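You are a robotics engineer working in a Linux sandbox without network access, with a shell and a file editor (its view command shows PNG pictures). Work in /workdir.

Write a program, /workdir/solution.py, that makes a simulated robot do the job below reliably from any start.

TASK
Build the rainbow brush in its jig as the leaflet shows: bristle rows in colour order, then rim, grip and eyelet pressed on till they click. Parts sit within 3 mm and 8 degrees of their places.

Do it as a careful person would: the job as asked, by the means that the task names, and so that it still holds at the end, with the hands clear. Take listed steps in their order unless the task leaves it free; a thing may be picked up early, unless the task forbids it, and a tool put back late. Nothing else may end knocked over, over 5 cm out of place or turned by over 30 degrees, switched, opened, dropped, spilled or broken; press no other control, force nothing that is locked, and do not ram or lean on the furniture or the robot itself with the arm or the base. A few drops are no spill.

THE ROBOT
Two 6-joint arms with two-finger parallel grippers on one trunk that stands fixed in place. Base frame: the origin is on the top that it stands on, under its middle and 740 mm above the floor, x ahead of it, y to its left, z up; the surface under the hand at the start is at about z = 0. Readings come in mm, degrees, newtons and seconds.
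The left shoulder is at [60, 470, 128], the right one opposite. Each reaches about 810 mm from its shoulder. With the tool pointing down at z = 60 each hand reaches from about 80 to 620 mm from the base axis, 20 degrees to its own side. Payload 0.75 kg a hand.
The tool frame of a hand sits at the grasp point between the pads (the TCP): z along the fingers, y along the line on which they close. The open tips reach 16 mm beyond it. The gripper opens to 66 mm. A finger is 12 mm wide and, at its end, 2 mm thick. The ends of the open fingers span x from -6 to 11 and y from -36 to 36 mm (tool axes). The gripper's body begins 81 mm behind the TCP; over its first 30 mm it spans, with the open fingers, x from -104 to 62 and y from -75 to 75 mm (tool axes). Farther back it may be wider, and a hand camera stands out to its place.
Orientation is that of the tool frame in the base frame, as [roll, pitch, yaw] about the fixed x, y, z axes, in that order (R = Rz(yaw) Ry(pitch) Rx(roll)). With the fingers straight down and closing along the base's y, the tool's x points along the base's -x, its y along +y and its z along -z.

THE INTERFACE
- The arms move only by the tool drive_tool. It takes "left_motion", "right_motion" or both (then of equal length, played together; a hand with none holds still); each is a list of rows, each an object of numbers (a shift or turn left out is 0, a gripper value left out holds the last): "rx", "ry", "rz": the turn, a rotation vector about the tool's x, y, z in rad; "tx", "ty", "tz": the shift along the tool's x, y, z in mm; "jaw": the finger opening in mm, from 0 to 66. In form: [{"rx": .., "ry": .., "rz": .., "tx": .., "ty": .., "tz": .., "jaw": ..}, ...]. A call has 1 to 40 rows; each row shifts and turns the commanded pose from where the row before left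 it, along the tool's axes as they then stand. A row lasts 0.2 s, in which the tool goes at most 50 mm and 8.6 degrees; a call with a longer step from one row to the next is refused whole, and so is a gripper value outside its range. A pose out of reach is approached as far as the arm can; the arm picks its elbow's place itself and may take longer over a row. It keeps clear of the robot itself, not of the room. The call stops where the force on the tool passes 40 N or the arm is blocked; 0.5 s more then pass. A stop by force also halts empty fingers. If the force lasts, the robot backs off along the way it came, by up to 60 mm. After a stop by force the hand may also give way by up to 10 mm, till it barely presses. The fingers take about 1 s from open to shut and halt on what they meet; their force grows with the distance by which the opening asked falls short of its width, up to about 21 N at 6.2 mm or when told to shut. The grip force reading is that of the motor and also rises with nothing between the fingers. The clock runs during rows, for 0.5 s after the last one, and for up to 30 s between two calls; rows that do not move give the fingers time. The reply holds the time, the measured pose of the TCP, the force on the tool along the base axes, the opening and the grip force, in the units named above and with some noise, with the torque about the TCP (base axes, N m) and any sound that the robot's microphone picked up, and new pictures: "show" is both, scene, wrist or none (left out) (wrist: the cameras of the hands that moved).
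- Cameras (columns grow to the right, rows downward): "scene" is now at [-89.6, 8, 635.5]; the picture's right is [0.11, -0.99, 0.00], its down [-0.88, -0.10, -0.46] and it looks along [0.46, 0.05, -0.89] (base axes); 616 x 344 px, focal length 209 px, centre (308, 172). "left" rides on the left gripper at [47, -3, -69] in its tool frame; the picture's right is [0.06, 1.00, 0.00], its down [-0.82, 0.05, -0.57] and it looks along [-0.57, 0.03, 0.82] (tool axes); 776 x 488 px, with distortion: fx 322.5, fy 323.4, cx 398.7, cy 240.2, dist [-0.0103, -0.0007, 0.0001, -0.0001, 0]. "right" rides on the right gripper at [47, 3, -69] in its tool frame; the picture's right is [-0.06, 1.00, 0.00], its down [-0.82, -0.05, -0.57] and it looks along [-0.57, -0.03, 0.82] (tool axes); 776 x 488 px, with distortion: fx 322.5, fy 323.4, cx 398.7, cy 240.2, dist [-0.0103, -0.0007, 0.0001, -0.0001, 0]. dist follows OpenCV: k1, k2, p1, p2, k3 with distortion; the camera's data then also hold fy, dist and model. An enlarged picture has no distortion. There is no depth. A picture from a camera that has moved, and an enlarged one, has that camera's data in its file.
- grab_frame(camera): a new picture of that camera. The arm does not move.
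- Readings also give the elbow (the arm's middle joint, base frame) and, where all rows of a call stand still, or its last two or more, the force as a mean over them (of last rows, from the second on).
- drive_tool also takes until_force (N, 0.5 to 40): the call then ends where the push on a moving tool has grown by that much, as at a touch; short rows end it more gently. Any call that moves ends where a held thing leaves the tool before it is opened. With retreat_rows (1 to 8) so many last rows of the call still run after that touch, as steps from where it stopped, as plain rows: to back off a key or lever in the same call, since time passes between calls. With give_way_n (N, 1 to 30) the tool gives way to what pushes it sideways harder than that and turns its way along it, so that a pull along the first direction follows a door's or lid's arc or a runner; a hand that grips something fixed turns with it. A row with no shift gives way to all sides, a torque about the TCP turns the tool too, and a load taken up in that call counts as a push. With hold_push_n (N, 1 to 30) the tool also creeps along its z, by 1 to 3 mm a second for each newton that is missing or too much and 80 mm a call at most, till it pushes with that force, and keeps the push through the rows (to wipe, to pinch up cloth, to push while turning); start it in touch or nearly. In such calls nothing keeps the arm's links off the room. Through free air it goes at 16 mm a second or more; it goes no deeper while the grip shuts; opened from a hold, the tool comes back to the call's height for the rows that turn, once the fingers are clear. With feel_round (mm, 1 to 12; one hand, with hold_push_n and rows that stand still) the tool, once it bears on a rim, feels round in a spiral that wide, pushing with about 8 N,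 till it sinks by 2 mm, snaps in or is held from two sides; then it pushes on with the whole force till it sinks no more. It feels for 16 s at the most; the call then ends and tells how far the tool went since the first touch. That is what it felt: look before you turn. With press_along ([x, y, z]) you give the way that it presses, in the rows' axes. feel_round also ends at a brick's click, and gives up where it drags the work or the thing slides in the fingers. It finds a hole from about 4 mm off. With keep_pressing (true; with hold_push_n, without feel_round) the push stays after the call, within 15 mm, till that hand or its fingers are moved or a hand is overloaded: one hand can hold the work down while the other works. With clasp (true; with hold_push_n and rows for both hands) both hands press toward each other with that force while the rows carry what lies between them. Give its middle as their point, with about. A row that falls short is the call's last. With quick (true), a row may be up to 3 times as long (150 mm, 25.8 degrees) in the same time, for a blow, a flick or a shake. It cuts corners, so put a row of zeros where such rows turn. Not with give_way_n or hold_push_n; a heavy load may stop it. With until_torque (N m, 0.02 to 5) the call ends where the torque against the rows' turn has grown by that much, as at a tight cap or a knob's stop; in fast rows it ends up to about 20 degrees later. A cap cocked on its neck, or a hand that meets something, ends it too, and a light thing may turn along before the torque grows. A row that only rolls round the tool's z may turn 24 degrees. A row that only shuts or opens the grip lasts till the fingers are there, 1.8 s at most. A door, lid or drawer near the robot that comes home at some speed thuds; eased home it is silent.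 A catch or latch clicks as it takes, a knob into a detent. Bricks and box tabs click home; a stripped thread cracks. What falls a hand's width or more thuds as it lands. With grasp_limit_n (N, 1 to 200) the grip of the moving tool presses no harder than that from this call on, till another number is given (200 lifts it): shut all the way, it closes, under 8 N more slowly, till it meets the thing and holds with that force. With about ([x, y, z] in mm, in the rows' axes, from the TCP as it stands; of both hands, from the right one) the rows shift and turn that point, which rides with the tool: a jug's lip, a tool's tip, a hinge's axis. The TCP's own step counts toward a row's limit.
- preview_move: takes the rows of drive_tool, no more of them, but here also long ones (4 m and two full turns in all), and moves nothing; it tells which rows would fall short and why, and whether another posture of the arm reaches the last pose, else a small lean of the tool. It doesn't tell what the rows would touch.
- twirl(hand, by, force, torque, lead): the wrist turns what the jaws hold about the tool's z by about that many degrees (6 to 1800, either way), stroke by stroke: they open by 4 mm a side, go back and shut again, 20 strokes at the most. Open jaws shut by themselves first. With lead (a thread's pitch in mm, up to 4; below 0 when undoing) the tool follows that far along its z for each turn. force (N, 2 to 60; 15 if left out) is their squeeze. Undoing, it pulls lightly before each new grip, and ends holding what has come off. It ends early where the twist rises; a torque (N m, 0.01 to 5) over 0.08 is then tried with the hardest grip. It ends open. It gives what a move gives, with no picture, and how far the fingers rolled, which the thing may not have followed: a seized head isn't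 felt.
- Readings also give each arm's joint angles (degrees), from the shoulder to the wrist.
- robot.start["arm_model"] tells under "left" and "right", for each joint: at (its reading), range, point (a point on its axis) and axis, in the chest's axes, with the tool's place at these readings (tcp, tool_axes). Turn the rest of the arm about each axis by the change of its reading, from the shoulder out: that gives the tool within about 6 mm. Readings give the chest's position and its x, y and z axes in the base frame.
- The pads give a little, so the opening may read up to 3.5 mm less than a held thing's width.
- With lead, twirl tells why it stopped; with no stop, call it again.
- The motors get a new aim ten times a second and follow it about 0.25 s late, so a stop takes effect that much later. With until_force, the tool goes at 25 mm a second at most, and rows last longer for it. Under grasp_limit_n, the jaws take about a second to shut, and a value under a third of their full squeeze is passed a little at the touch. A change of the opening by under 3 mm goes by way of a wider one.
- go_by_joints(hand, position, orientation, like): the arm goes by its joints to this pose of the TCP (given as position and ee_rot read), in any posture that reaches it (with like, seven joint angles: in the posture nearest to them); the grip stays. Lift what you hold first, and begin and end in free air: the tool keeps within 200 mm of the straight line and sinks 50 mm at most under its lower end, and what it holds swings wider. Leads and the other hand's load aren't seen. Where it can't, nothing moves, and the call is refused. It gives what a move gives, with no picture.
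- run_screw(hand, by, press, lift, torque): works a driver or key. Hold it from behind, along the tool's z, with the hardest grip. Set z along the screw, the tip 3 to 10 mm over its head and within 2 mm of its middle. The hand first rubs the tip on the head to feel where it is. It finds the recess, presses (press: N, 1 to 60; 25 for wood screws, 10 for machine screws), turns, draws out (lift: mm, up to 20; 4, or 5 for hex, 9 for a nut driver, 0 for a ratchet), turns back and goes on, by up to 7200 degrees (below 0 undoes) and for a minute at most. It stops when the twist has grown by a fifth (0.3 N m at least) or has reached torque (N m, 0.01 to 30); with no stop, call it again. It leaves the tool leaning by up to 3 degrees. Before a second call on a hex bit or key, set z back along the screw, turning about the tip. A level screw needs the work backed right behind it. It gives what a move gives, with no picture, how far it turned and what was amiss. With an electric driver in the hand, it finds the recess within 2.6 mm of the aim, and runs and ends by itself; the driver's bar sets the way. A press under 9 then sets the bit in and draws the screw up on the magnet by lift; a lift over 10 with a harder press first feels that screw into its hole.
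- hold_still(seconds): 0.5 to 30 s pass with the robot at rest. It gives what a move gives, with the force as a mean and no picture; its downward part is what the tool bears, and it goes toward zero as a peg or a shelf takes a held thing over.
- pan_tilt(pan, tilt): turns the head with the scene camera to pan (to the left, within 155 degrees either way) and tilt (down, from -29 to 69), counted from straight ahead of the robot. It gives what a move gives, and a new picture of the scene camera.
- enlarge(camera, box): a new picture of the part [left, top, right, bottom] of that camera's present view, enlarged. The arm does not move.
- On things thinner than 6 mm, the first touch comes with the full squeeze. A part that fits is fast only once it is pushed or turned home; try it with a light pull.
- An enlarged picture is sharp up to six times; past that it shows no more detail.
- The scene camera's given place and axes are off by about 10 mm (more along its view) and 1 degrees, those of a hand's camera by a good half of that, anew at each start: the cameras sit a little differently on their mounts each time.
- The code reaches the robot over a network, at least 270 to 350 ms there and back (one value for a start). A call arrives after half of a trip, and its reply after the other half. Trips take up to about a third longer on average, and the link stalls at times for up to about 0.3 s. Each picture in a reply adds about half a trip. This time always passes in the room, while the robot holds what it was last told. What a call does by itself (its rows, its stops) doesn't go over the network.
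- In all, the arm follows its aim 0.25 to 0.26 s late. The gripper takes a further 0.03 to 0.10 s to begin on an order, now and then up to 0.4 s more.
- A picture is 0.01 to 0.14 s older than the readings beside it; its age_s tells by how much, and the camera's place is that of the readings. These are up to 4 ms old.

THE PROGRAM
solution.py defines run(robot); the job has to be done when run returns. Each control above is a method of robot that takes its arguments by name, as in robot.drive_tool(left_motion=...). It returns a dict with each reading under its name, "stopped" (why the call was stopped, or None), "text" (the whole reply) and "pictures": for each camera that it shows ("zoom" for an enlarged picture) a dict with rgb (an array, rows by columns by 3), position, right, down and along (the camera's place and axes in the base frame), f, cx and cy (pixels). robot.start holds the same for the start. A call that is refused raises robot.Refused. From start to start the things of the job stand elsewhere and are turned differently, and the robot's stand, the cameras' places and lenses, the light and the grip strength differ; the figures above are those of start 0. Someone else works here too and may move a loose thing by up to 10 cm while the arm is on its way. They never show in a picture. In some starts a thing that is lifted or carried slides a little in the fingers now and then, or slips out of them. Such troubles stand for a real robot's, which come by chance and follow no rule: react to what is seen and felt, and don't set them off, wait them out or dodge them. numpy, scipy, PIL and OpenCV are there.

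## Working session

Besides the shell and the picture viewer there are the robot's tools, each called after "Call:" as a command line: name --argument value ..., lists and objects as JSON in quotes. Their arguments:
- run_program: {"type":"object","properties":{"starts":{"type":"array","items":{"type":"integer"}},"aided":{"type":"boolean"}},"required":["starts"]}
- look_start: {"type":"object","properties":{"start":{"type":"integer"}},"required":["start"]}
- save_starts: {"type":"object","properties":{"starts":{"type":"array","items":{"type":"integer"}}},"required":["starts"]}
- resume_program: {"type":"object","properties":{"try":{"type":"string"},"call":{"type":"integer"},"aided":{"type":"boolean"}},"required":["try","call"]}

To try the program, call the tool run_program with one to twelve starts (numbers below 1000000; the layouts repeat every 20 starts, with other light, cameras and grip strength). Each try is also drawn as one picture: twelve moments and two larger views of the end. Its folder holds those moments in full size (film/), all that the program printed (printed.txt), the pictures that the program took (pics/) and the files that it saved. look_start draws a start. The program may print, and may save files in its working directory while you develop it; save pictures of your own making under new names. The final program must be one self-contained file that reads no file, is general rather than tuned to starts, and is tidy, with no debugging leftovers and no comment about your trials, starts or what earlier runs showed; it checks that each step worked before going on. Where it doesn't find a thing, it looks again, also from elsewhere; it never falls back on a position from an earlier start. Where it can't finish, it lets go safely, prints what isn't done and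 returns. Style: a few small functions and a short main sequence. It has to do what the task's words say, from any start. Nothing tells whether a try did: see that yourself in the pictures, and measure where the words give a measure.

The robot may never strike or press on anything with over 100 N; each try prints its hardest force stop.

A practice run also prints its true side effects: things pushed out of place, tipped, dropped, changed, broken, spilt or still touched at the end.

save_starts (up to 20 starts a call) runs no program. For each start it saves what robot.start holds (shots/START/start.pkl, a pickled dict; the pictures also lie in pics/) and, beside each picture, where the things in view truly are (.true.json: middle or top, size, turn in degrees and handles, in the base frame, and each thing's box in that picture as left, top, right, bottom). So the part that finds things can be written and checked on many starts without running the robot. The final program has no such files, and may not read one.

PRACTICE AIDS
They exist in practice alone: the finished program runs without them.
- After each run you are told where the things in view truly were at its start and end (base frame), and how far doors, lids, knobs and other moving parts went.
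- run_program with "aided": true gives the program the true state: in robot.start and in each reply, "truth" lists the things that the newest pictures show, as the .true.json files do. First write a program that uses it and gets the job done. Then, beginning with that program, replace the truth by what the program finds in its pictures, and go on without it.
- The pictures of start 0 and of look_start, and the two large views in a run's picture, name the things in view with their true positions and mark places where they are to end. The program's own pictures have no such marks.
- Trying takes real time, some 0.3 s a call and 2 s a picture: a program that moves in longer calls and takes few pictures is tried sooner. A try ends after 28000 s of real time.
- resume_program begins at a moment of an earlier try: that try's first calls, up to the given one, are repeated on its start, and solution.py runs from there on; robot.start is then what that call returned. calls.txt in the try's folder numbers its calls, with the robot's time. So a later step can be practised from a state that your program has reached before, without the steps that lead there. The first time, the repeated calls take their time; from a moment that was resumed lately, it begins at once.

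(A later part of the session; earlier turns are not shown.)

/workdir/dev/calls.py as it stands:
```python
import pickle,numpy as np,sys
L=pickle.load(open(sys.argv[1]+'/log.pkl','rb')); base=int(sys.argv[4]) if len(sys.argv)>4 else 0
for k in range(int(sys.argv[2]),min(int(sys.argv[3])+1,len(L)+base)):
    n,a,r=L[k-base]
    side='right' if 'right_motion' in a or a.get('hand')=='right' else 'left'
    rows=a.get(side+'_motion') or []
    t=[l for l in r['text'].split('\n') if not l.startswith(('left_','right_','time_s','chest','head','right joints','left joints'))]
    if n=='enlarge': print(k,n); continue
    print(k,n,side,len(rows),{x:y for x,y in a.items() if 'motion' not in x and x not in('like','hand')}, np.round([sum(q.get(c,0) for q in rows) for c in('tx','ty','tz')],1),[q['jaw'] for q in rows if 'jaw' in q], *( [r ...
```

```bash
cd /workdir && cat src/g_work.py
```

```text
# ------------------------------------------------------------------ finding and taking a part

def leads(part, bench):
    """Points where a part may be: the last known one, then those of a new survey, then what the hand cameras see."""
    def ranked(found):
        return [point for point, _ in sorted(found, key=lambda f: 0.25 * bench.visits(f[0]) - f[1])]

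    yield from ranked(bench.leads.pop(part, []))[:1]
    bench.survey()
    yield from ranked(bench.leads.pop(part))[:3]
    for x, y in ((500, 330), (250, 330), (250, 100), (500, 100), (30, 160), (-60, 330)):
        for arm in bench.arms:
            bench.call(arm)
            frame = bench.frame_for(arm)
            for view in islice(arm.views_of(np.array([x, y * np.sign(SHOULDERS[arm.side][1]), 0]), 280, 222), 1):
                fits = sightings(bench.view_for(part, bench.prepare(view, frame), frame), part)
                found = [(apply(inv(frame), T[:3, 3]), score) for T, score in fits]
                yield from ranked(f for f in found if f[1] > 0.2 + 0.25 * bench.visits(f[0]))[:2]


def arms_for(part, point, bench):
    """The arms that may get to a point; one that can also fit the part comes first."""
    arms = sorted((arm for arm in bench.arms if bench.distance(arm, point) < FAR + 50), key=lambda arm: bench.distance(arm, point))
    return sorted(arms, key=lambda arm: bench.distance(arm, point) > FAR or not fitting_ways(arm, part))


def find(arm, part, point, bench):
    """Looks for a part at a point, from up to two sides. Gives its shape, upright or lying, and its pose; or None."""
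    frame = bench.frame_for(arm)
    point = apply(frame, point)
    for view in islice(arm.views_of(point, 190, max(100, 0.85 * part.size.max() + 50)), 2):
        view, fits = bench.view_for(part, bench.prepare(view, frame), frame), []
        dump(view, part, point, arm)  # DEBUG
        for fit, doubt in ((fit_standing, 0), (fit_askew, 0.12)):
            for shape in [part] + part.lying:
                if not fits or best(fits)[1] < 0.75:
                    place, share = fit(view, shape, point)
                    fits.append(((shape, place), share - doubt - 0.12 * (shape is not part and part is EYELET)))
        print("  find", ncall(), ['%d %.2f' % (s.topple, sh) for (s, p), sh in fits], tv(best(fits)[0][1]), "tilt %.0f" % tilt_of(best(fits)[0][1]), tr(part.name))  # DEBUG
        if best(fits)[1] > 0.45:
            return best(fits)[0]
    return None


def see_standing(arm, shape, guess):
    """The pose of a part that stands close under the hand."""
    view, askew = arm.look(), tilt_of(guess) > 0.5
    view.mark_glare(arm.jig)
    guesses = [inv(view.camera) @ guess @ flat(0, 0, yaw) for yaw in sorted(range(-16, 17, 4), key=abs)]
    T, share = shape.fit(view, guesses, 60, (5,) * 6 if askew else (5, 5, 3, 0.5, 2 if shape.topple else 0.5, 5))
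    if share < (0.5 if askew else 0.6):
        raise Trouble("the %s is not where it was" % shape.name)
    return view.camera @ T if askew else level(view.camera @ T)


def pick(arm, shape, place, grasp, width):
    """Takes a part from above it."""
    for _ in range(4):
        place = see_standing(arm, shape, place)
        off = apply(inv(place), arm.where()[:3, 3]) - grasp[:3, 3]
        if norm(off[:2]) < 2.5 and off[2] < 24 and norm(turn_of(inv(place @ grasp) @ arm.where())) < 3:
            break
        arm.move(place @ raised(grasp, 18))
    arm.grip(width + 14)
    arm.sink_to(place @ grasp)
    held = inv(arm.where()) @ place
    arm.grip(0)
    print("  shut", ncall(), "width %.1f" % width, arm.value("opening"), tv(held @ grasp))  # DEBUG
    if not -5 < arm.value("opening") - width < 3:
        raise Trouble("the fingers have missed the " + shape.name)
    arm.part, arm.held = shape, pose((0, -(held @ grasp)[1, 3], 0)) @ held


def take(arm, bench, shape, place, lean, hold):
    """Takes a part in a given way. Tells whether the arm could get there."""
    grasp = shape.grasp(lean, hold)
    places = sorted((place @ flat(0, 0, turn) for turn in shape.turns), key=lambda T: abs(joints(arm.side, T @ grasp)[5]))
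    places = [T for T in places if bench.is_bare(apply(inv(bench.frame_for(arm)) @ T @ grasp, HAND_BODY))]
    chosen = arm.try_going([T @ raised(grasp, 24) for T in places], below=28)
    if chosen is not None:
        arm.missed.append((lean, hold))
        pick(arm, shape, places[chosen], grasp, hold[3])
        arm.missed = []
    return chosen is not None


def moving_ways(shape):
    """The ways to take a part that is only to be moved. One that lies is best taken from its top, so as to stand it up."""
    righting = [(lean, shape.holds[0]) for lean in (-38, -33) if shape.topple]
    return righting + [(lean, hold) for lean in (0, 12, -12, 24, -24, 34, -34) for hold in shape.holds]


# ------------------------------------------------------------------ carrying a part

def see_held(arm, view, shape):
    """Measures how the part sits in the fingers, where it may have slid. Tells whether it is seen there."""
    T, share = shape.fit(view, [inv(arm.mount) @ arm.held], 16, (3, 3, 3, 3, 3, 3))
    if share < 0.65:
        guesses = [inv(arm.mount) @ pose((0, 0, dz), (0, turn, 0)) @ arm.held for turn in range(-40, 41, 10) for dz in (-3, 1, 6)]
        T, share = best([(T, share), shape.fit(view, guesses, 50, (5, 5, 5, 4, 8, 4))])
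    if share > 0.5:
        arm.held = arm.mount @ T
    return share > 0.5


def carry(arm, places):
    """Carries the held part above the brush's height to the first of the poses that it can get to, and tells which."""
    x, _, z = apply(arm.held, np.vstack(arm.part.solids)).T
    height = 56 + max(0, np.max(z + 0.3 * abs(x)))
    return arm.try_going([T @ inv(arm.held) for T in places], height, 10)


def let_go(arm):
    arm.move(arm.where())
    arm.grip(arm.value("opening") + 14)
    arm.part = arm.held = None
    arm.rise(30)


def stances(arm):
    """Poses in which the held part may be put down at the origin, with the shape that it then rests in; upright first."""
    shape = arm.part
    turns = [((0, rest.topple + short - shape.topple, 0), rest) for rest in [shape.upright] + shape.upright.lying
             for short in (0, 5, 10) if rest.topple + short <= shape.topple]
    for turn, rest in turns + [(turn_of(DOWN @ arm.held), shape)]:
        T = pose((0, 0, -apply(pose(turn=turn), np.vstack(shape.solids))[:, 2].min()), turn)
        if apply(T @ inv(arm.held), HAND_BODY)[:, 2].min() > 15:
            yield T, rest


def bare_places(arm, bench, stance, rest):
    """Places on the table that suit this arm for putting its part down, and an arm for taking it further."""
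    takers = [(other, rest.grasp(lean, rest.holds[0])) for other in bench.arms
              for lean in {lean for lean, _ in moving_ways(rest)[:1]} if rest.topple]
    takers = takers or [(other, rest.grasp(lean, rest.holds[0])) for other in bench.arms
                        for lean in {lean for _, lean in fitting_ways(other, rest)}]
    x, y = (np.linspace(-size / 2 - 8, size / 2 + 8, int(size / 15) + 3) for size in arm.part.size[:2])
    footprint, hand = np.array(np.meshgrid(x, y, 0)).reshape(3, -1).T, stance @ inv(arm.held)
    here, found = apply(inv(bench.frame_for(arm)), arm.where()[:3, 3]), []
    for spot in np.mgrid[-20:520:20, -520:521:20, :1].reshape(3, -1).T:
        if 170 < bench.distance(arm, spot) < FAR and norm(spot) > 80 and bench.is_bare(spot[None]):
            way = norm(spot - here) + 1.5 * norm(spot - bench.jig[:3, 3]) + 300 * bench.visits(spot, 40)
            for T in (flat(*spot[:2], yaw) for yaw in range(0, 360, 30)):
                if bench.is_bare(apply(T, footprint)) and (ease := bench.ease(arm, T @ hand)):
                    both = min(ease, max([bench.ease(other, T @ grasp) for other, grasp in takers], default=0))
                    found.append((T, way - 400 * np.sqrt(both) - 600 * (both > 0) - 20 * ease))
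    return [T for T, _ in sorted(found, key=lambda f: f[1])[:30]]


def set_down(arm, bench):
    """Puts the held part on a bare spot, upright if the arm can."""
    shape, frame = arm.part, bench.frame_for(arm)
    for stance, rest in stances(arm):
        places = bare_places(arm, bench, stance, rest)
        chosen = carry(arm, [raised(frame @ T @ stance, 10) for T in places])
        if chosen is not None:
            see_held(arm, arm.look(), shape)
            arm.move(raised(frame @ places[chosen] @ stance, -1) @ inv(arm.held), 4)
            let_go(arm)
            bench.leads[shape.upright] = [(places[chosen][:3, 3], 1)]
            print("  set down", ncall(), tv(places[chosen]), tv(stance @ shape.rest)[4], tr(shape.name))  # DEBUG
            return
    raise Trouble("there is no place to put the %s down" % shape.name)


# ------------------------------------------------------------------ fitting a part

def entering(part, home, offset, tilt=1):
    """The pose of a part whose leading point lies at this offset from the mouth of its seat."""
    return home @ pose(part.lead + (0, 0, part.depth) + offset, part.tilt * tilt) @ pose(-part.lead)


def fitting_ways(arm, part):
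    """The (home, lean) pairs with which this arm can fit the part, best first."""
    ways = []
    for lean in (0, -8, 8) if part is EYELET else (8, 0, 16, 24):
        for turn in (0,) if part in ROWS else part.turns:
            home, grasp = part.home @ flat(0, 0, turn), part.grasp(lean, part.holds[0])
            poses = [arm.jig @ home @ grasp] + [entering(part, arm.jig @ home, (0, 0, dz)) @ grasp for dz in (0, 28)]
            if all(arm.reaches(T) for T in poses):
                ways.append((abs(joints(arm.side, poses[0])[5]) // 60, len(ways), home, lean))
    return [way[2:] for way in sorted(ways)]


def see_jig(arm, view, fitted):
    view = view.without(fitted, arm.jig)
    T, share = fit_jig(view, inv(view.camera) @ arm.jig, 0, (3, 3, 3, 2, 2, 2))
    if share < 0.6:
        T, share = best([(T, share), fit_jig(view, inv(view.camera) @ arm.jig, 30, (3, 3, 3, 2, 2, 2))])
    if share < 0.5:
        raise Trouble("the brush is not seen in its jig")
    arm.jig = view.camera @ T


def see_hole(view, jig):
    """The shift of the eyelet's hole from where it is drawn, since the brush has some play in its jig."""
    rim = oval(5.3, 5.3, 20, n=60, at=(HOLE, 0))
    edges = rim, np.cross((0, 0, 1), rim - (HOLE, 0, 0))
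    T, share = refine(view, inv(view.camera) @ jig, lambda _: edges, grey_steps(view, np.ones(60)), (2, 2, *[0.01] * 4), (9, 6, 4, 3))
    print("  hole %.2f" % share, tv(inv(jig) @ view.camera @ T))  # DEBUG
    return inv(jig) @ view.camera @ T if share > 0.5 else np.eye(4)


def clicked(arm):
    return max(arm.heard.rfind("snap"), arm.heard.rfind("click")) > arm.heard.rfind("pop")


def press(arm, T, forces):
    """Presses down at a pose, harder and harder, till there is a click."""
    for force in forces:
        if not clicked(arm):
            arm.follow([T], [np.array([0, 0, -force])])
            print("  press", force, tv(inv(T) @ arm.where())[:3], arm.value("force"), arm.heard)  # DEBUG


class Fitting:
    """The way of the held part into its seat."""

    def __init__(self, arm, home, fitted):
        self.arm, self.part, self.home, self.fitted = arm, arm.part, home, fitted

    def hand(self, offset, dz, tilt=1):
        return entering(self.part, self.arm.jig @ self.home, offset + np.array([0, 0, dz]), tilt) @ inv(self.arm.held)

    def lead(self):
        """Where the leading point is, from the mouth of the seat."""
        place = inv(self.arm.jig @ self.home) @ self.arm.where() @ self.arm.held
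        return apply(place, self.part.lead) - self.part.lead - (0, 0, self.part.depth)

    def look(self, shape):
        view = self.arm.look()
        if not see_held(self.arm, view, shape):
            raise Trouble("the %s is not in the fingers as it should be" % shape.name)
        view.hide(inv(self.arm.mount) @ self.arm.held, shape.solids)
        see_jig(self.arm, view, self.fitted)
        return view

    def line_up(self):
        self.look(self.part)
        for dz in (6, 4, 4, 4):
            self.arm.move(self.hand(self.part.slack, dz), 6)
            self.look(self.part)
            print("  hover", ncall(), self.lead() - self.part.slack, "held", tv(DOWN @ self.arm.held))  # DEBUG
            if norm((self.lead() - self.part.slack)[:2]) < 1.5:
                break

    def tilt_in(self):
        """Sets the leading edge into the seat, pushes it to the wall, and levels the part on the way down."""
        arm, slack = self.arm, self.part.slack
        push, steps = -(arm.jig @ self.home)[:3, :3] @ np.sign(slack), np.linspace(0, 1, 5)[1:]
        arm.move(self.hand(slack, -1.5), 3)
        print("  dip", self.lead(), arm.value("force"), tr(self.part.name))  # DEBUG
        arm.follow([self.hand(slack / 2, -2.5), self.hand(0, -3), self.hand(0, -4)], [push, push * 1.8, push * 1.8])
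        print("  push", self.lead(), arm.value("force"), tr(self.part.name))  # DEBUG
        arm.follow([self.hand(0, -4 - (self.part.depth - 3) * s, 1 - s) for s in steps], [push * 1.8 * (1 - s) for s in steps])
        print("  level", self.lead(), arm.value("force"), arm.heard, tr(self.part.name, "brush body"))  # DEBUG

    def attempt(self):
        """Tells whether the part has gone into its seat."""
        arm, part = self.arm, self.part
        self.line_up()
        self.tilt_in()
        if part.span and self.lead()[2] < -1:
            press(arm, self.hand(0, -part.depth, 0), (4, 8) if part is EYELET else (5, 10, 15))
        if clicked(arm):
            return True
        self.look(part.seated())
        print("  seen", self.lead(), tr(part.name))  # DEBUG
        return self.lead()[2] < -part.depth / 2

    def do(self):
        if carry(self.arm, [entering(self.part, self.arm.jig @ self.home, self.part.slack + (0, 0, 26))]) is None:
            raise Trouble("there is no free path to the seat of the " + self.part.name)
        if self.part is EYELET:
            self.home = see_hole(self.look(EYELET), self.arm.jig) @ self.home
        for _ in range(4):
            if self.attempt():
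                return let_go(self.arm)
            print("  MISS", self.part.name, ncall())  # DEBUG
            self.arm.move(self.arm.where())
            self.arm.rise(14 - self.lead()[2], step=5)
        raise Trouble("the %s does not go into its seat" % self.part.name)


def see_seated(arm, parts, fitted):
    """How far from their homes some parts sit; None for one that is not seen there."""
    view, offs = arm.look(), []
    see_jig(arm, view, fitted + parts)
    for part in parts:
        T, share = part.seated().fit(view, [inv(view.camera) @ arm.jig @ part.home], 16, (2, 2, 2, 2, 2, 2))
        off = inv(arm.jig @ part.home) @ view.camera @ T
        print("  home?", ncall(), "%.2f" % share, tv(off), tr(part.name, "brush body"))  # DEBUG
        offs.append(off if share > 0.5 else None)
    return offs


def in_seat(part, off):
    return off is not None and norm(off[:2, 3]) < 3 + part.size[0] / 60 and abs(off[2, 3]) < 5 + part.depth * bool(part.span) and tilt_of(off) < 7 + 13 * bool(part.span)


def press_on_top(arm, part, home):
    """Presses a part that sits in its seat home with the fingertips."""
    tops = [arm.jig @ home @ pose((0, 0, part.size[2]), (0, lean, 0)) @ DOWN for lean in (0, 8, 16, 24)]
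    top = tops[arm.go([raised(T, 12) for T in tops], 0, 12, jaw=part.span)]
    arm.sink_to(raised(top, 2))
    press(arm, top, (5, 10, 15, 20, 25))
    arm.move(arm.where())
    arm.rise(26)


def finish(arm, part, home, fitted):
    """Tells whether a part that has just been let go is home. One that has yet to click is pressed on."""
    if clicked(arm):
        return True
    arm.grip(66)
    seated = in_seat(part, see_seated(arm, [part], fitted)[0])
    if seated and part.span:
        print("  PRESS ON TOP", part.name, ncall())  # DEBUG
        press_on_top(arm, part, home)
        return clicked(arm)
    return seated


def check_rows(bench):
    """Looks along the fitted rows, and notes as loose those that have been knocked out of their slots."""
    arm = next(arm for arm in bench.arms[::-1] if arm.measured)
    bench.call(arm)
    head = apply(arm.jig, (HEAD, 0, 30))
    arm.go([arm.facing(head, yaw_of(arm.jig) + side * turn, 150, lean)
            for turn in (90, 105, 75, 125, 55) for lean in (0, -12, 12) for side in (-1, 1)], jaw=66)
    offs = see_seated(arm, bench.fitted, [])
    bench.fitted = [row for row, off in zip(bench.fitted, offs) if in_seat(row, off)]
    if len(bench.fitted) < len(offs): print("  TROUBLE rows out", [p.name for p in bench.loose()])  # DEBUG


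# ------------------------------------------------------------------ the job

def fetch(part, bench):
    """Finds a part and takes it. Gives the arm, and the home for the part as it is held, if that arm can fit it so."""
    for point in leads(part, bench):
        bench.visited.append(point)
        for arm in arms_for(part, point, bench):
            bench.call(arm)
            found = find(arm, part, point, bench)
            if found is None:
                continue
            shape, place = found
            ways = [(lean, part.holds[0], home) for home, lean in fitting_ways(arm, part)[:6] if shape is part]
            ways += [(lean, hold, None) for lean, hold in moving_ways(shape)]
            for lean, hold, home in sorted(ways, key=lambda way: arm.missed.count(way[:2])):
                if home is None or arm.can_be_at(arm.jig @ home @ part.grasp(lean, hold)):
                    if take(arm, bench, shape, place, lean, hold):
                        return arm, home
    raise Trouble("the %s is not found where an arm can take it" % part.name)


def advance(part, bench):
    """Fits a part, or else moves it to where it can be taken better."""
    arm, home = fetch(part, bench)
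    if home is None:
        return set_down(arm, bench)
    Fitting(arm, home, bench.fitted).do()
    if not finish(arm, part, home, bench.fitted):
        bench.leads[part] = [(apply(bench.jig @ part.home, (0, 0, part.depth / 2)), 1)]
        raise Trouble("the %s is not home" % part.name)
    bench.tick_off(part)


def make_safe(bench):
    """Gets the hands free and into the clear."""
    for arm in bench.arms:
        if arm.part:
            arm.send([{}] * 3)
        if arm.part and arm.value("opening") > 3 and not clicked(arm):
            arm.rise(15)
            set_down(arm, bench)
        elif arm.part or arm.stopped or arm.where()[2, 3] < 45:
            let_go(arm)


def build(bench):
    """Fits the parts in their order. The rows are looked over after any trouble, and before the rim locks them in."""
    goes, unsure = Counter(), False
    while bench.loose():
        part = bench.loose()[0]
        if not goes[part]: print("==", part.name, ncall()); ckpt(part.name.split()[0 if part in ROWS else 1], b=bench)  # DEBUG
        goes[part] += 1
        if goes[part] > 12:
            raise Trouble("the %s could not be fitted" % part.name)
        try:
            make_safe(bench)
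            if any(map(clicked, bench.arms)):
                bench.tick_off(part)
                continue
            if unsure and bench.fitted and RIM not in bench.fitted:
                check_rows(bench)
            part, unsure = bench.loose()[0], False
            advance(part, bench)
            unsure = part in ROWS and bench.loose()[0] is RIM
        except (Trouble, bench.robot.Refused) as trouble:
            print("%s: %s" % (part.name, trouble))
            print("  TROUBLE", ncall(), tr(part.name))  # DEBUG
            unsure = True
```

```bash
cd /workdir && cat dev/dbg.py dev/x_common.py dev/e23.py dev/lib.py dev/drop.py dev/m26.py det.sh mont.py dev/hist.py; ls runs/043_start122 | head -50
```

```text
import pickle, base64, sys, time
LOG=[]; TROUBLES=[]
say=print; _LOGF=[]
def print(*a,**k):
    if not _LOGF: _LOGF.append(open('detail.txt','w'))
    say(*a,**k,file=_LOGF[0],flush=True)
    t=' '.join(map(str,a))
    if 'TROUBLE' in t: TROUBLES.append(t.split()[1])
def strip(r):
    r=dict(r)
    if 'pictures' in r: r['pictures']={k:{a:b for a,b in v.items() if a!='rgb'} for k,v in r['pictures'].items()}
    return r
def heard(r): return [l for l in r['text'].split('\n') if not l.startswith(('left_','right_','time_s','chest','head','right joints','left joints'))]
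class Rec:
    def __init__(s, robot): s.r=robot; s.start=robot.start; s.Refused=robot.Refused; LOG.append(('start',{},strip(robot.start)))
    def __getattr__(s,n):
        f=getattr(s.r,n)
        def g(**k):
            r=f(**k); LOG.append((n,k,strip(r)))
            if n in('drive_tool','go_by_joints','hold_still') and (r['stopped'] or 'sound' in r or 'heard' in r['text']): print('  #%d'%ncall(),r['stopped'],heard(r))
            return r
        return g
BASE=[0]
def ncall(): return BASE[0]+len(LOG)-1
def ckpt(tag,**objs):
    class P(pickle.Pickler):
        def persistent_id(s,o):
            if isinstance(o,Rec): return 'robot'
            if isinstance(o,np.ndarray) and o.size>200000: return 'big'
            if type(o).__name__ in('Part','Eyelet') and o in PARTS: return o.name
            if isinstance(o,type) and o.__name__ in('Arm','Bench','Job'): return 'class '+o.__name__
    P(open('ck_%s.pkl'%tag,'wb'),protocol=4).dump((ncall(),objs)); print('CKPT',tag,ncall())
def restore(robot):
    import io
    class U(pickle.Unpickler):
        def persistent_load(s,p): return robot if p=='robot' else None if p=='big' else globals()[p[6:]] if p.startswith('class ') else [q for q in PARTS if q.name==p][0]
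    BASE[0],d=U(io.BytesIO(base64.b64decode(STATE))).load()
    return d
def tv(T): return np.r_[T[:3,3],turn_of(T)].round(1)
def show(a,tag=''):
    print(tag,'#%d'%ncall(),'t',a.reply['time_s'],'tips',a.where()[:3,3].round(1),'F',a.value('force'),'o',a.value('opening'),a.value('gripper_force'),a.reply['stopped'] or '',heard(a.reply))
def save(view,name,*items):
    im=np.clip(view.rgb[...,::-1],0,255).astype(np.uint8).copy()
    for T,P in items:
        if isinstance(P,list): P=view.silhouette(T,P)[0]
        if isinstance(P,Part): P=P.outline(view,T)[0]
        if not len(P): continue
        uv=view.project(apply(T,P))
        for (u,v),s in zip(uv,view.sees(uv)):
            if s: cv2.circle(im,(int(u*16),int(v*16)),10,(0,255,255),-1,cv2.LINE_AA,4)
    cv2.imwrite('o%03d_%s.jpg'%(ncall(),name),im)
def truth(name):
    for n,k,r in LOG[::-1]:
        for t in r.get('truth') or []:
            if t['name']==name: return t
def tr(*names): return [(t['centre'],t['yaw'],t['tilt']) if t else None for t in map(truth,names)]
def tpose(t): return flat(t['centre'][0],t['centre'][1],t['yaw'])
def run(robot):
    np.set_printoptions(suppress=True,linewidth=200,precision=2)
    try: main(Rec(robot))
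    except Exception as e:
        import traceback; print(traceback.format_exc().replace(': the',':the')); say('CRASH',repr(e)[:150],traceback.extract_tb(e.__traceback__)[-1][1:3])
    finally: say('troubles',' '.join(TROUBLES)); pickle.dump(LOG,open('log.pkl','wb'))
def dump(v,p,point,arm):
    t=truth(p.name)
    pickle.dump(dict(rgb=np.clip(v.rgb,0,255).astype(np.uint8),f=v.f,centre=v.centre,camera=v.camera,hidden=v.hidden,part=p.name,point=point,jig=arm.jig,truth=t,body=truth('brush body')),open('f%04d.pkl'%ncall(),'wb')) if t and (t['tilt']>3 or DUMPALL[0]) else 0
DUMPALL=[False]
P={p.name.split()[0 if 'row' in p.name else 1]:p for p in PARTS}
_fj=fit_jig; _FP={c:c.fit for c in(Part,Eyelet)}
def small(v): return v.f>500 and v.camera[2,3]>450
def fit_part(p,v,*a,**k):
    T,sh=_FP[type(p)](p,v,*a,**k)
    if not small(v):
        save(v,'p%s'%(p.topple or ''),(T,p)); print(' #%d'%ncall(),p.name.split()[0],p.topple or '','%.2f'%sh,tv(v.camera@T))
        if KEEP(p): pickle.dump(dict(rgb=np.clip(v.rgb,0,255).astype(np.uint8),f=v.f,centre=v.centre,camera=v.camera,hidden=v.hidden,part=p.name,topple=p.topple,args=a,T=T,share=sh,truth=truth(p.name),body=truth('brush body')),open('k%03d_%d.pkl'%(ncall(),p.topple),'wb'))
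    return T,sh
Part.fit=Eyelet.fit=fit_part
KEEP=lambda p: False
def fit_jig(v,*a,**k):
    T,sh=_fj(v,*a,**k); save(v,'j',(T,JIG_EDGES[0])); print(' #%d'%ncall(),'jig %.2f'%sh,tv(v.camera@T)); return T,sh
def main(robot):
    if 'STATE' in globals(): b=restore(robot)['b']
    else: b=Bench(robot); b.set_up()
    try: build(b)
    except Trouble as t: say(t); make_safe(b)
    b.park(); say('fitted',len(b.fitted),'calls',ncall())
import glob,pickle,json,os,sys
exec(''.join(open(f).read() for f in sorted(glob.glob('/workdir/src/[a-g]_*.py'))))
exec(open('/workdir/dev/dbg.py').read())
del print
np.set_printoptions(suppress=True,linewidth=200,precision=2)
def pic(path):
    j=json.load(open(path[:-4]+'.json')); j['rgb']=cv2.imread(path)[...,::-1]; return j
def zooms(d):
    """call number -> picture file"""
    L=pickle.load(open(d+'/log.pkl','rb')); calls=[i for i,(n,k,r) in enumerate(L) if n=='enlarge']
    return dict(zip(calls,sorted(glob.glob(d+'/pics/*zoom.png')))),L
PN={p.name:p for p in PARTS}
def kept(f):
    d=pickle.load(open(f,'rb')); v=View.__new__(View); v.__dict__.update(d); v.rgb=v.rgb.astype(np.float32); v.grey=np.sqrt(v.rgb.mean(2)+5); v.part=PN[v.part]; v.glare=0*v.grey; return v
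# drops each chosen part once during a carry
DROP=dict(on=False,todo=set(),rng=None,jig=0.55)
_carry=carry; _follow=Arm.follow
def carry(arm,places):
    DROP['on']=arm.part.name in DROP['todo']
    try: return _carry(arm,places)
    finally: DROP['on']=False
def follow(self,poses,*a_,**o):
    if DROP['on'] and self.part and len(poses)>12:
        rng=DROP['rng']; z=np.array([T[2,3] for T in poses]); top=[k for k in range(2,len(poses)-2) if z[k]>z.max()-8]
        xy=abs(apply(inv(self.jig),[T[:3,3] for T in poses])[:,:2]); over=[k for k in top if xy[k,0]<150 and xy[k,1]<56]
        if top:
            ks=over if over and rng.random()<DROP['jig'] else top
            k=max(0,int(rng.choice(ks))-2); rows=[]
            a=rng.choice([0,0,28,-28]) if self.part in ROWS+[EYELET] else rng.choice([0,0,8,-8])
            ps=[poses[0]]*(4 if k<4 else 0)+poses[:k+4]; ps=[T@pose(turn=(0,a*np.clip((j-len(ps)+9)/4,0,1),0)) for j,T in enumerate(ps)]
            for aim in self.aims_along(ps):
                for a in between(self.aim,aim,45,8.3):
                    row,self.aim=row_between(self.aim,a); rows.append(row)
            rows[-4]['jaw']=min(66.,self.value('opening')+10)
            if len(rows)>40: self.send(rows[:-20]); rows=rows[-20:]
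            self.send(rows); self.grip(0); DROP['todo'].discard(self.part.name); DROP['on']=False
            self.send([{}]*3); t=truth(self.part.name)
            print('  DROPPED',self.part.name,ncall(),'in jig',apply(inv(self.jig),t['centre']).round(),t['tilt'])
            self.reply=dict(self.reply,stopped='dropping'); self.stopped=True
            raise Trouble('dropped')
    return _follow(self,poses,*a_,**o)
Arm.follow=follow
_make_safe=make_safe
def make_safe(b):
    if ncall()>LIMIT: raise KeyboardInterrupt
    return _make_safe(b)
LIMIT=1300
def main(robot):
    rng=DROP['rng']=np.random.default_rng(int(abs(robot.start['right_position'][0]*1000+robot.start['left_position'][1]*10)))
    b=Bench(robot); b.set_up()
    if rng.random()<0.3:
        b.fitted=list(ROWS); globals()['check_rows']=lambda b: 0; DROP['todo']={p.name for p in PARTS[7:]}; say('no rows')
    else: DROP['todo']={p.name for p in PARTS}
    try: build(b)
    except Trouble as t: say(t)
    except KeyboardInterrupt: say('limit')
    say('fitted',len(b.fitted),'calls',ncall())
#!/bin/bash
# det.sh dir from to : detail lines between two call numbers
awk -v a=$2 -v b=$3 '{ if (match($0,/^ #[0-9]+/)) n=substr($0,3,RLENGTH-2)+0; if (n>=a && n<=b) print }' runs/$1/detail.txt | grep -v CKPT | cut -c1-${4:-150} | sed 's/  */ /g'
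import sys,cv2,numpy as np
def mont(ims,cols,out,scale=1.0):
    ims=[cv2.imread(i) if isinstance(i,str) else i for i in ims]
    h=max(i.shape[0] for i in ims); w=max(i.shape[1] for i in ims)
    ims=[cv2.copyMakeBorder(i,0,h-i.shape[0],0,w-i.shape[1],cv2.BORDER_CONSTANT) for i in ims]
    while len(ims)%cols: ims.append(ims[0]*0)
    im=np.vstack([np.hstack(ims[i:i+cols]) for i in range(0,len(ims),cols)])
    if scale!=1: im=cv2.resize(im,None,fx=scale,fy=scale,interpolation=cv2.INTER_AREA if scale<1 else cv2.INTER_CUBIC)
    cv2.imwrite(out,im)
if __name__=='__main__':
    mont(sys.argv[4:],int(sys.argv[2]),sys.argv[1],float(sys.argv[3]))
# hist.py run name [from to]: changes of a thing's true pose
import pickle,sys
L=pickle.load(open(sys.argv[1]+'/log.pkl','rb')); last=None
a,b=(int(sys.argv[3]),int(sys.argv[4])) if len(sys.argv)>3 else (0,10**9)
for i,(n,k,r) in enumerate(L):
    for t in r.get('truth') or []:
        if t['name'].startswith(sys.argv[2]):
            s=(t['centre'],t['yaw'],t['tilt'])
            if s!=last and a<=i<=b: print(i,n,s)
            last=s
calls.txt
ck_orange.pkl
ck_red.pkl
ck_yellow.pkl
detail.txt
f0110.pkl
f0137.pkl
f0164.pkl
f0202.pkl
f0239.pkl
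f0266.pkl
f0369.pkl
f0394.pkl
film
film.png
log.pkl
o012_j.jpg
o022_j.jpg
o032_j.jpg
o042_j.jpg
o047_j.jpg
o051_j.jpg
o055_j.jpg
o059_j.jpg
o063_j.jpg
o068_p.jpg
o075_p.jpg
o077_p.jpg
o110_p.jpg
o110_p94.jpg
o114_p94.jpg
o116_p94.jpg
o124_p94.jpg
o137_p.jpg
o137_p94.jpg
o141_p94.jpg
o143_p94.jpg
o151_p94.jpg
o164_p.jpg
o164_p94.jpg
o168_p94.jpg
o170_p94.jpg
o178_p94.jpg
o202_p.jpg
o202_p94.jpg
o206_p94.jpg
o208_p94.jpg
o239_p.jpg
o239_p94.jpg
o243_p94.jpg
```

```bash
cd /workdir && python3 mont.py v/a.jpg 3 0.8 runs/043_start122/o519_p.jpg runs/043_start122/o519_p94.jpg runs/043_start122/o523_p94.jpg runs/043_start123/o940_p.jpg runs/043_start123/o945_p.jpg
```

```text
(no output)
```

View /workdir/v/a.jpg

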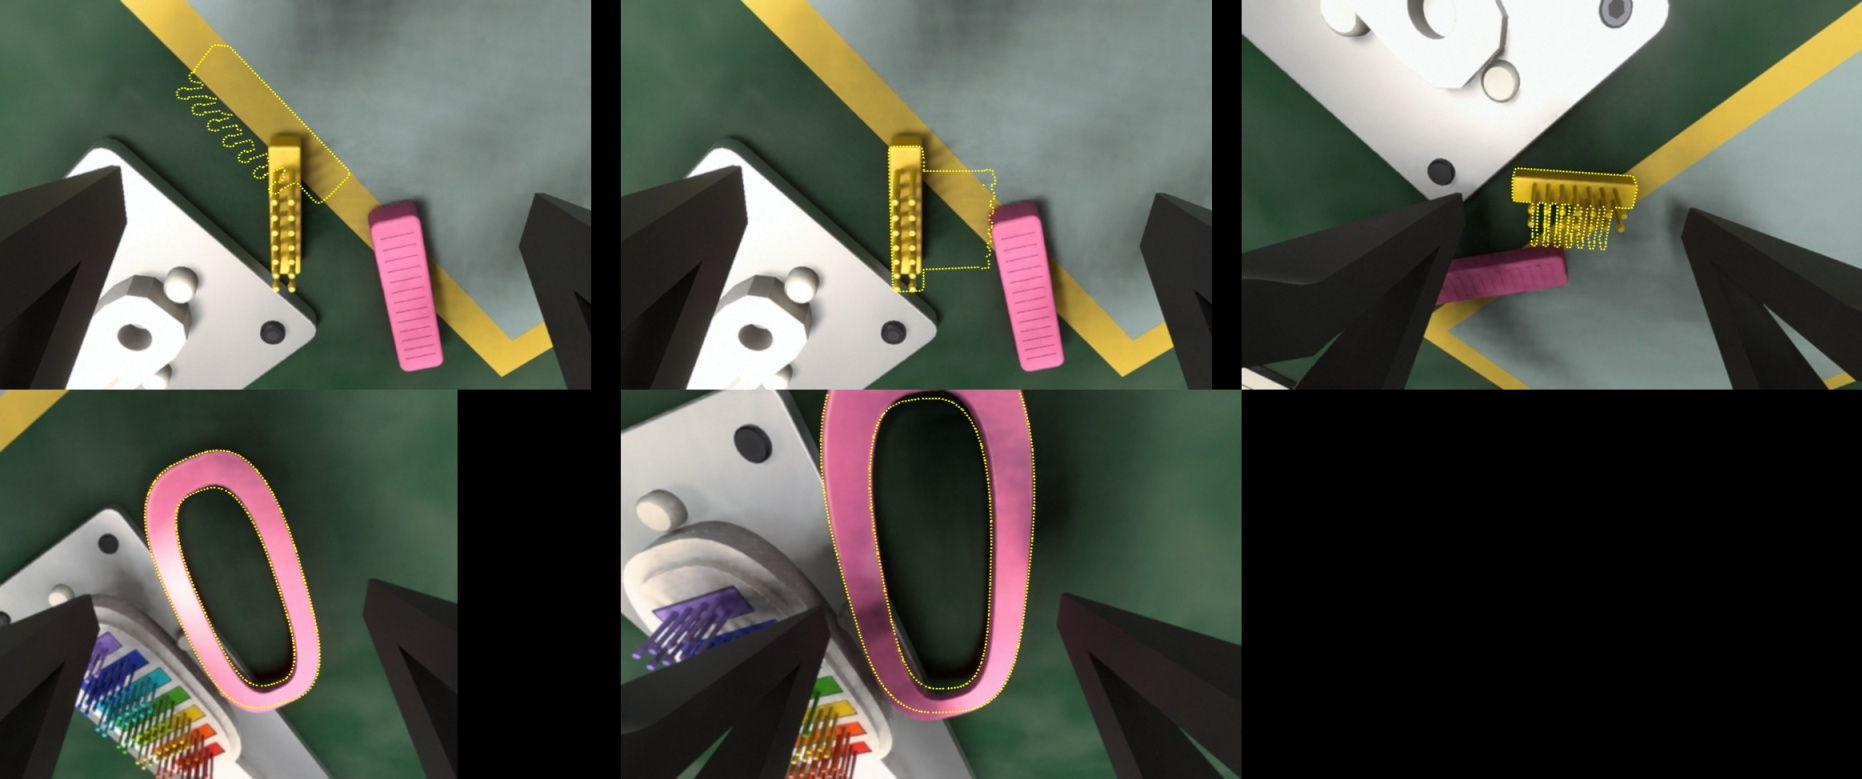

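```bash
cd /workdir && python3 dev/hist.py runs/043_start122 yellow | head; python3 dev/hist.py runs/043_start118 "brush body"; python3 dev/hist.py runs/043_start118 "brush rim" | tail -30; ls runs | tail -40
```

```text
0 start ([397.0, 382.0, 14.0], 68.0, 0)
485 drive_tool ([325.0, 175.0, 14.0], 47.0, 0)
0 start ([420.0, -36.0, 16.0], -90.0, 0)
110 drive_tool ([422.0, -38.0, 24.0], -94.0, 15)
113 drive_tool ([422.0, -36.0, 20.0], -92.0, 2)
263 drive_tool ([422.0, -35.0, 20.0], -92.0, 2)
387 drive_tool ([422.0, -34.0, 20.0], -92.0, 2)
392 drive_tool ([421.0, -30.0, 21.0], -92.0, 3)
393 drive_tool ([421.0, -31.0, 21.0], -92.0, 3)
394 drive_tool ([421.0, -31.0, 21.0], -91.0, 3)
395 drive_tool ([421.0, -32.0, 20.0], -91.0, 2)
463 drive_tool ([421.0, -32.0, 20.0], -91.0, 3)
464 drive_tool ([423.0, -34.0, 20.0], -93.0, 2)
465 drive_tool ([423.0, -33.0, 20.0], -94.0, 2)
468 drive_tool ([423.0, -33.0, 20.0], -93.0, 2)
318 drive_tool ([177.0, -32.0, 5.0], 180.0, 0)
321 drive_tool ([425.0, -99.0, 61.0], -91.0, 4)
323 drive_tool ([425.0, -99.0, 61.0], -91.0, 5)
324 drive_tool ([425.0, -100.0, 76.0], -91.0, 4)
325 preview_move ([425.0, -100.0, 77.0], -91.0, 4)
327 drive_tool ([173.0, 10.0, 20.0], 120.0, 1)
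329 drive_tool ([173.0, 13.0, 12.0], 120.0, 0)
331 drive_tool ([173.0, 14.0, 5.0], 120.0, 0)
349 drive_tool ([174.0, 14.0, 5.0], 120.0, 0)
352 drive_tool ([426.0, -100.0, 61.0], 88.0, 4)
355 drive_tool ([426.0, -101.0, 76.0], 88.0, 4)
356 preview_move ([426.0, -100.0, 77.0], 88.0, 4)
358 drive_tool ([194.0, 64.0, 21.0], 60.0, 0)
360 drive_tool ([192.0, 65.0, 11.0], 60.0, 1)
361 drive_tool ([193.0, 65.0, 10.0], 60.0, 1)
362 drive_tool ([193.0, 65.0, 5.0], 60.0, 0)
378 drive_tool ([194.0, 65.0, 5.0], 60.0, 0)
381 drive_tool ([425.0, -100.0, 61.0], 89.0, 4)
383 drive_tool ([426.0, -100.0, 40.0], 89.0, 6)
385 drive_tool ([423.0, -98.0, 34.0], 89.0, 6)
387 drive_tool ([423.0, -91.0, 32.0], 88.0, 7)
389 drive_tool ([423.0, -93.0, 31.0], 88.0, 7)
391 drive_tool ([423.0, -92.0, 29.0], 88.0, 6)
392 drive_tool ([419.0, -85.0, 29.0], 88.0, 6)
393 drive_tool ([420.0, -85.0, 27.0], 88.0, 3)
394 drive_tool ([420.0, -86.0, 27.0], 88.0, 2)
463 drive_tool ([419.0, -86.0, 27.0], 88.0, 3)
464 drive_tool ([421.0, -88.0, 27.0], 87.0, 2)
465 drive_tool ([420.0, -87.0, 27.0], 86.0, 2)
468 drive_tool ([420.0, -88.0, 27.0], 87.0, 2)
039_start107
039_start109
040_start100
040_start102
040_start103
040_start105
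040_start107
040_start109
040_start111
040_start113
041_start103
041_start106
041_start107
041_start108
041_start110
041_start111
041_start112
041_start113
041_start114
041_start115
041_start116
041_start117
042_start118
042_start119
042_start120
042_start121
042_start122
042_start123
042_start124
042_start125
042_start126
042_start127
043_start118
043_start119
043_start120
043_start121
043_start122
043_start123
043_start124
043_start127
```

```bash
cd /workdir && ./det.sh 043_start118 85 120 190; python3 dev/hist.py runs/043_start118 "brush rim" 0 130; python3 dev/calls.py runs/043_start118 104 114
```

```text
 #101 brush 0.39 [364.8 -95.2 1.8 -0.1 -0.3 82.1]
 #101 brush 0.91 [365.1 -98.3 9.7 -14.6 -8.8 82.2]
 find 101 ['0 0.39', '0 0.79'] [365.1 -98.3 9.7 -14.6 -8.8 82.2] tilt 16 [([357.0, -97.0, 14.0], -97.0, 17)]
 #106 brush 0.85 [364.8 -97.4 10.1 9.8 -16.4 -96.5]
 shut 110 width 58.0 57.3 [-0.2 0.4 -1.1 -0.1 -0. 0.3]
 #114 brush 0.96 [427.7 -93. 52.3 0. 2.5 -90.1]
 #114 jig 0.33 [426.4 -39.3 -0.4 -0.5 -0. -90.2]
 #114 jig 0.43 [430.2 -43.4 9.7 -1.2 1.8 -90.5]
brush rim: the brush is not seen in its jig
 TROUBLE 114 [([422.0, -93.0, 56.0], -90.0, 3)]
 #120 brush 0.99 [277.6 -74. 8.9 -0.2 -0.2 -89.3]
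 set down 124 [280. -80. 0. -0. -0. -90.] 0.0 [([272.0, -74.0, 5.0], -89.0, 0)]
0 start ([252.0, -200.0, 5.0], -120.0, 0)
42 drive_tool ([272.0, -122.0, 5.0], -119.0, 0)
73 drive_tool ([273.0, -122.0, 5.0], -119.0, 0)
76 drive_tool ([357.0, -97.0, 14.0], -97.0, 17)
110 drive_tool ([359.0, -97.0, 14.0], -98.0, 17)
113 drive_tool ([422.0, -93.0, 56.0], -90.0, 3)
115 drive_tool ([422.0, -93.0, 55.0], -90.0, 3)
116 drive_tool ([423.0, -93.0, 71.0], -90.0, 3)
117 preview_move ([423.0, -93.0, 72.0], -90.0, 3)
119 drive_tool ([272.0, -74.0, 13.0], -89.0, 0)
121 drive_tool ([271.0, -74.0, 5.0], -89.0, 0)
122 drive_tool ([272.0, -74.0, 5.0], -89.0, 0)
104 preview_move right 18 {} [-25.3   9.4  73.2] [] every row is in reach
105 drive_tool right 15 {} [-28.7   8.4  56.6] [] [350.0, -99.3, 48.9] [56.4, 22.3, 0.0, 95.6, -13.3, 52.5, -18.8] [-0.1, 0.9, 2.1] 
106 enlarge
107 drive_tool right 1 {} [0. 0. 0.] [66.0] [349.9, -99.6, 48.4] [56.4, 22.4, 0.0, 95.7, -13.3, 52.5, -18.8] [0.9, 0.3, 1.6] 
108 drive_tool right 6 {} [ 1.7 -0.9 18.6] [] [354.5, -100.2, 31.4] [56.4, 24.3, 0.0, 96.4, -15.3, 50.0, -17.2] [0.3, 0.9, 2.2] 
109 drive_tool right 4 {} [-0.2  0.   5.4] [] [356.6, -99.9, 25.3] [56.4, 25.1, 0.0, 96.6, -16.2, 48.9, -16.6] [0.5, 0.4, 3.0] 
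110 drive_tool right 1 {} [0. 0. 0.] [0.0] [357.0, -100.1, 25.2] [56.4, 25.1, 0.0, 96.6, -16.6, 48.8, -16.1] [-1.6, -0.2, 3.9] 
111 preview_move right 1 {} [-17.6 -78.8 -18.6] [] every row is in reach
112 preview_move right 20 {} [-10.1 -94.6 -28.3] [] every row is in reach
113 drive_tool right 17 {} [-12.2 -88.9 -30.7] [] [422.9, -95.2, 69.3] [42.3, 34.2, 0.0, 70.7, 9.8, 71.6, -49.6] [-1.2, -0.2, 1.2] 
114 enlarge
```

```bash
cd /workdir && ls runs/043_start118/o09* runs/043_start118/o1[01]*; python3 mont.py v/a.jpg 3 0.8 $(ls runs/043_start118/o09* runs/043_start118/o1[01]* | head -9)
```

```text
runs/043_start118/o1009_p.jpg
runs/043_start118/o1013_p.jpg
runs/043_start118/o1019_p.jpg
runs/043_start118/o101_p.jpg
runs/043_start118/o1023_p.jpg
runs/043_start118/o1032_j.jpg
runs/043_start118/o1036_j.jpg
runs/043_start118/o1040_j.jpg
runs/043_start118/o1044_j.jpg
runs/043_start118/o1048_j.jpg
runs/043_start118/o1052_j.jpg
runs/043_start118/o1056_j.jpg
runs/043_start118/o1060_j.jpg
runs/043_start118/o1064_j.jpg
runs/043_start118/o1068_j.jpg
runs/043_start118/o106_p.jpg
runs/043_start118/o1072_j.jpg
runs/043_start118/o1076_j.jpg
runs/043_start118/o1095_p.jpg
runs/043_start118/o1099_p.jpg
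runs/043_start118/o1105_p.jpg
runs/043_start118/o1109_p.jpg
runs/043_start118/o1118_j.jpg
runs/043_start118/o1122_j.jpg
runs/043_start118/o1126_j.jpg
runs/043_start118/o1130_j.jpg
runs/043_start118/o1134_j.jpg
runs/043_start118/o1138_j.jpg
runs/043_start118/o1142_j.jpg
runs/043_start118/o1146_j.jpg
runs/043_start118/o114_j.jpg
runs/043_start118/o114_p.jpg
runs/043_start118/o1150_j.jpg
runs/043_start118/o1154_j.jpg
runs/043_start118/o1158_j.jpg
runs/043_start118/o1162_j.jpg
runs/043_start118/o1181_p.jpg
runs/043_start118/o1185_p.jpg
runs/043_start118/o1191_p.jpg
runs/043_start118/o1195_p.jpgls: cannot access 'runs/043_start118/o09*': No such file or directory
ls: cannot access 'runs/043_start118/o09*': No such file or directory
```

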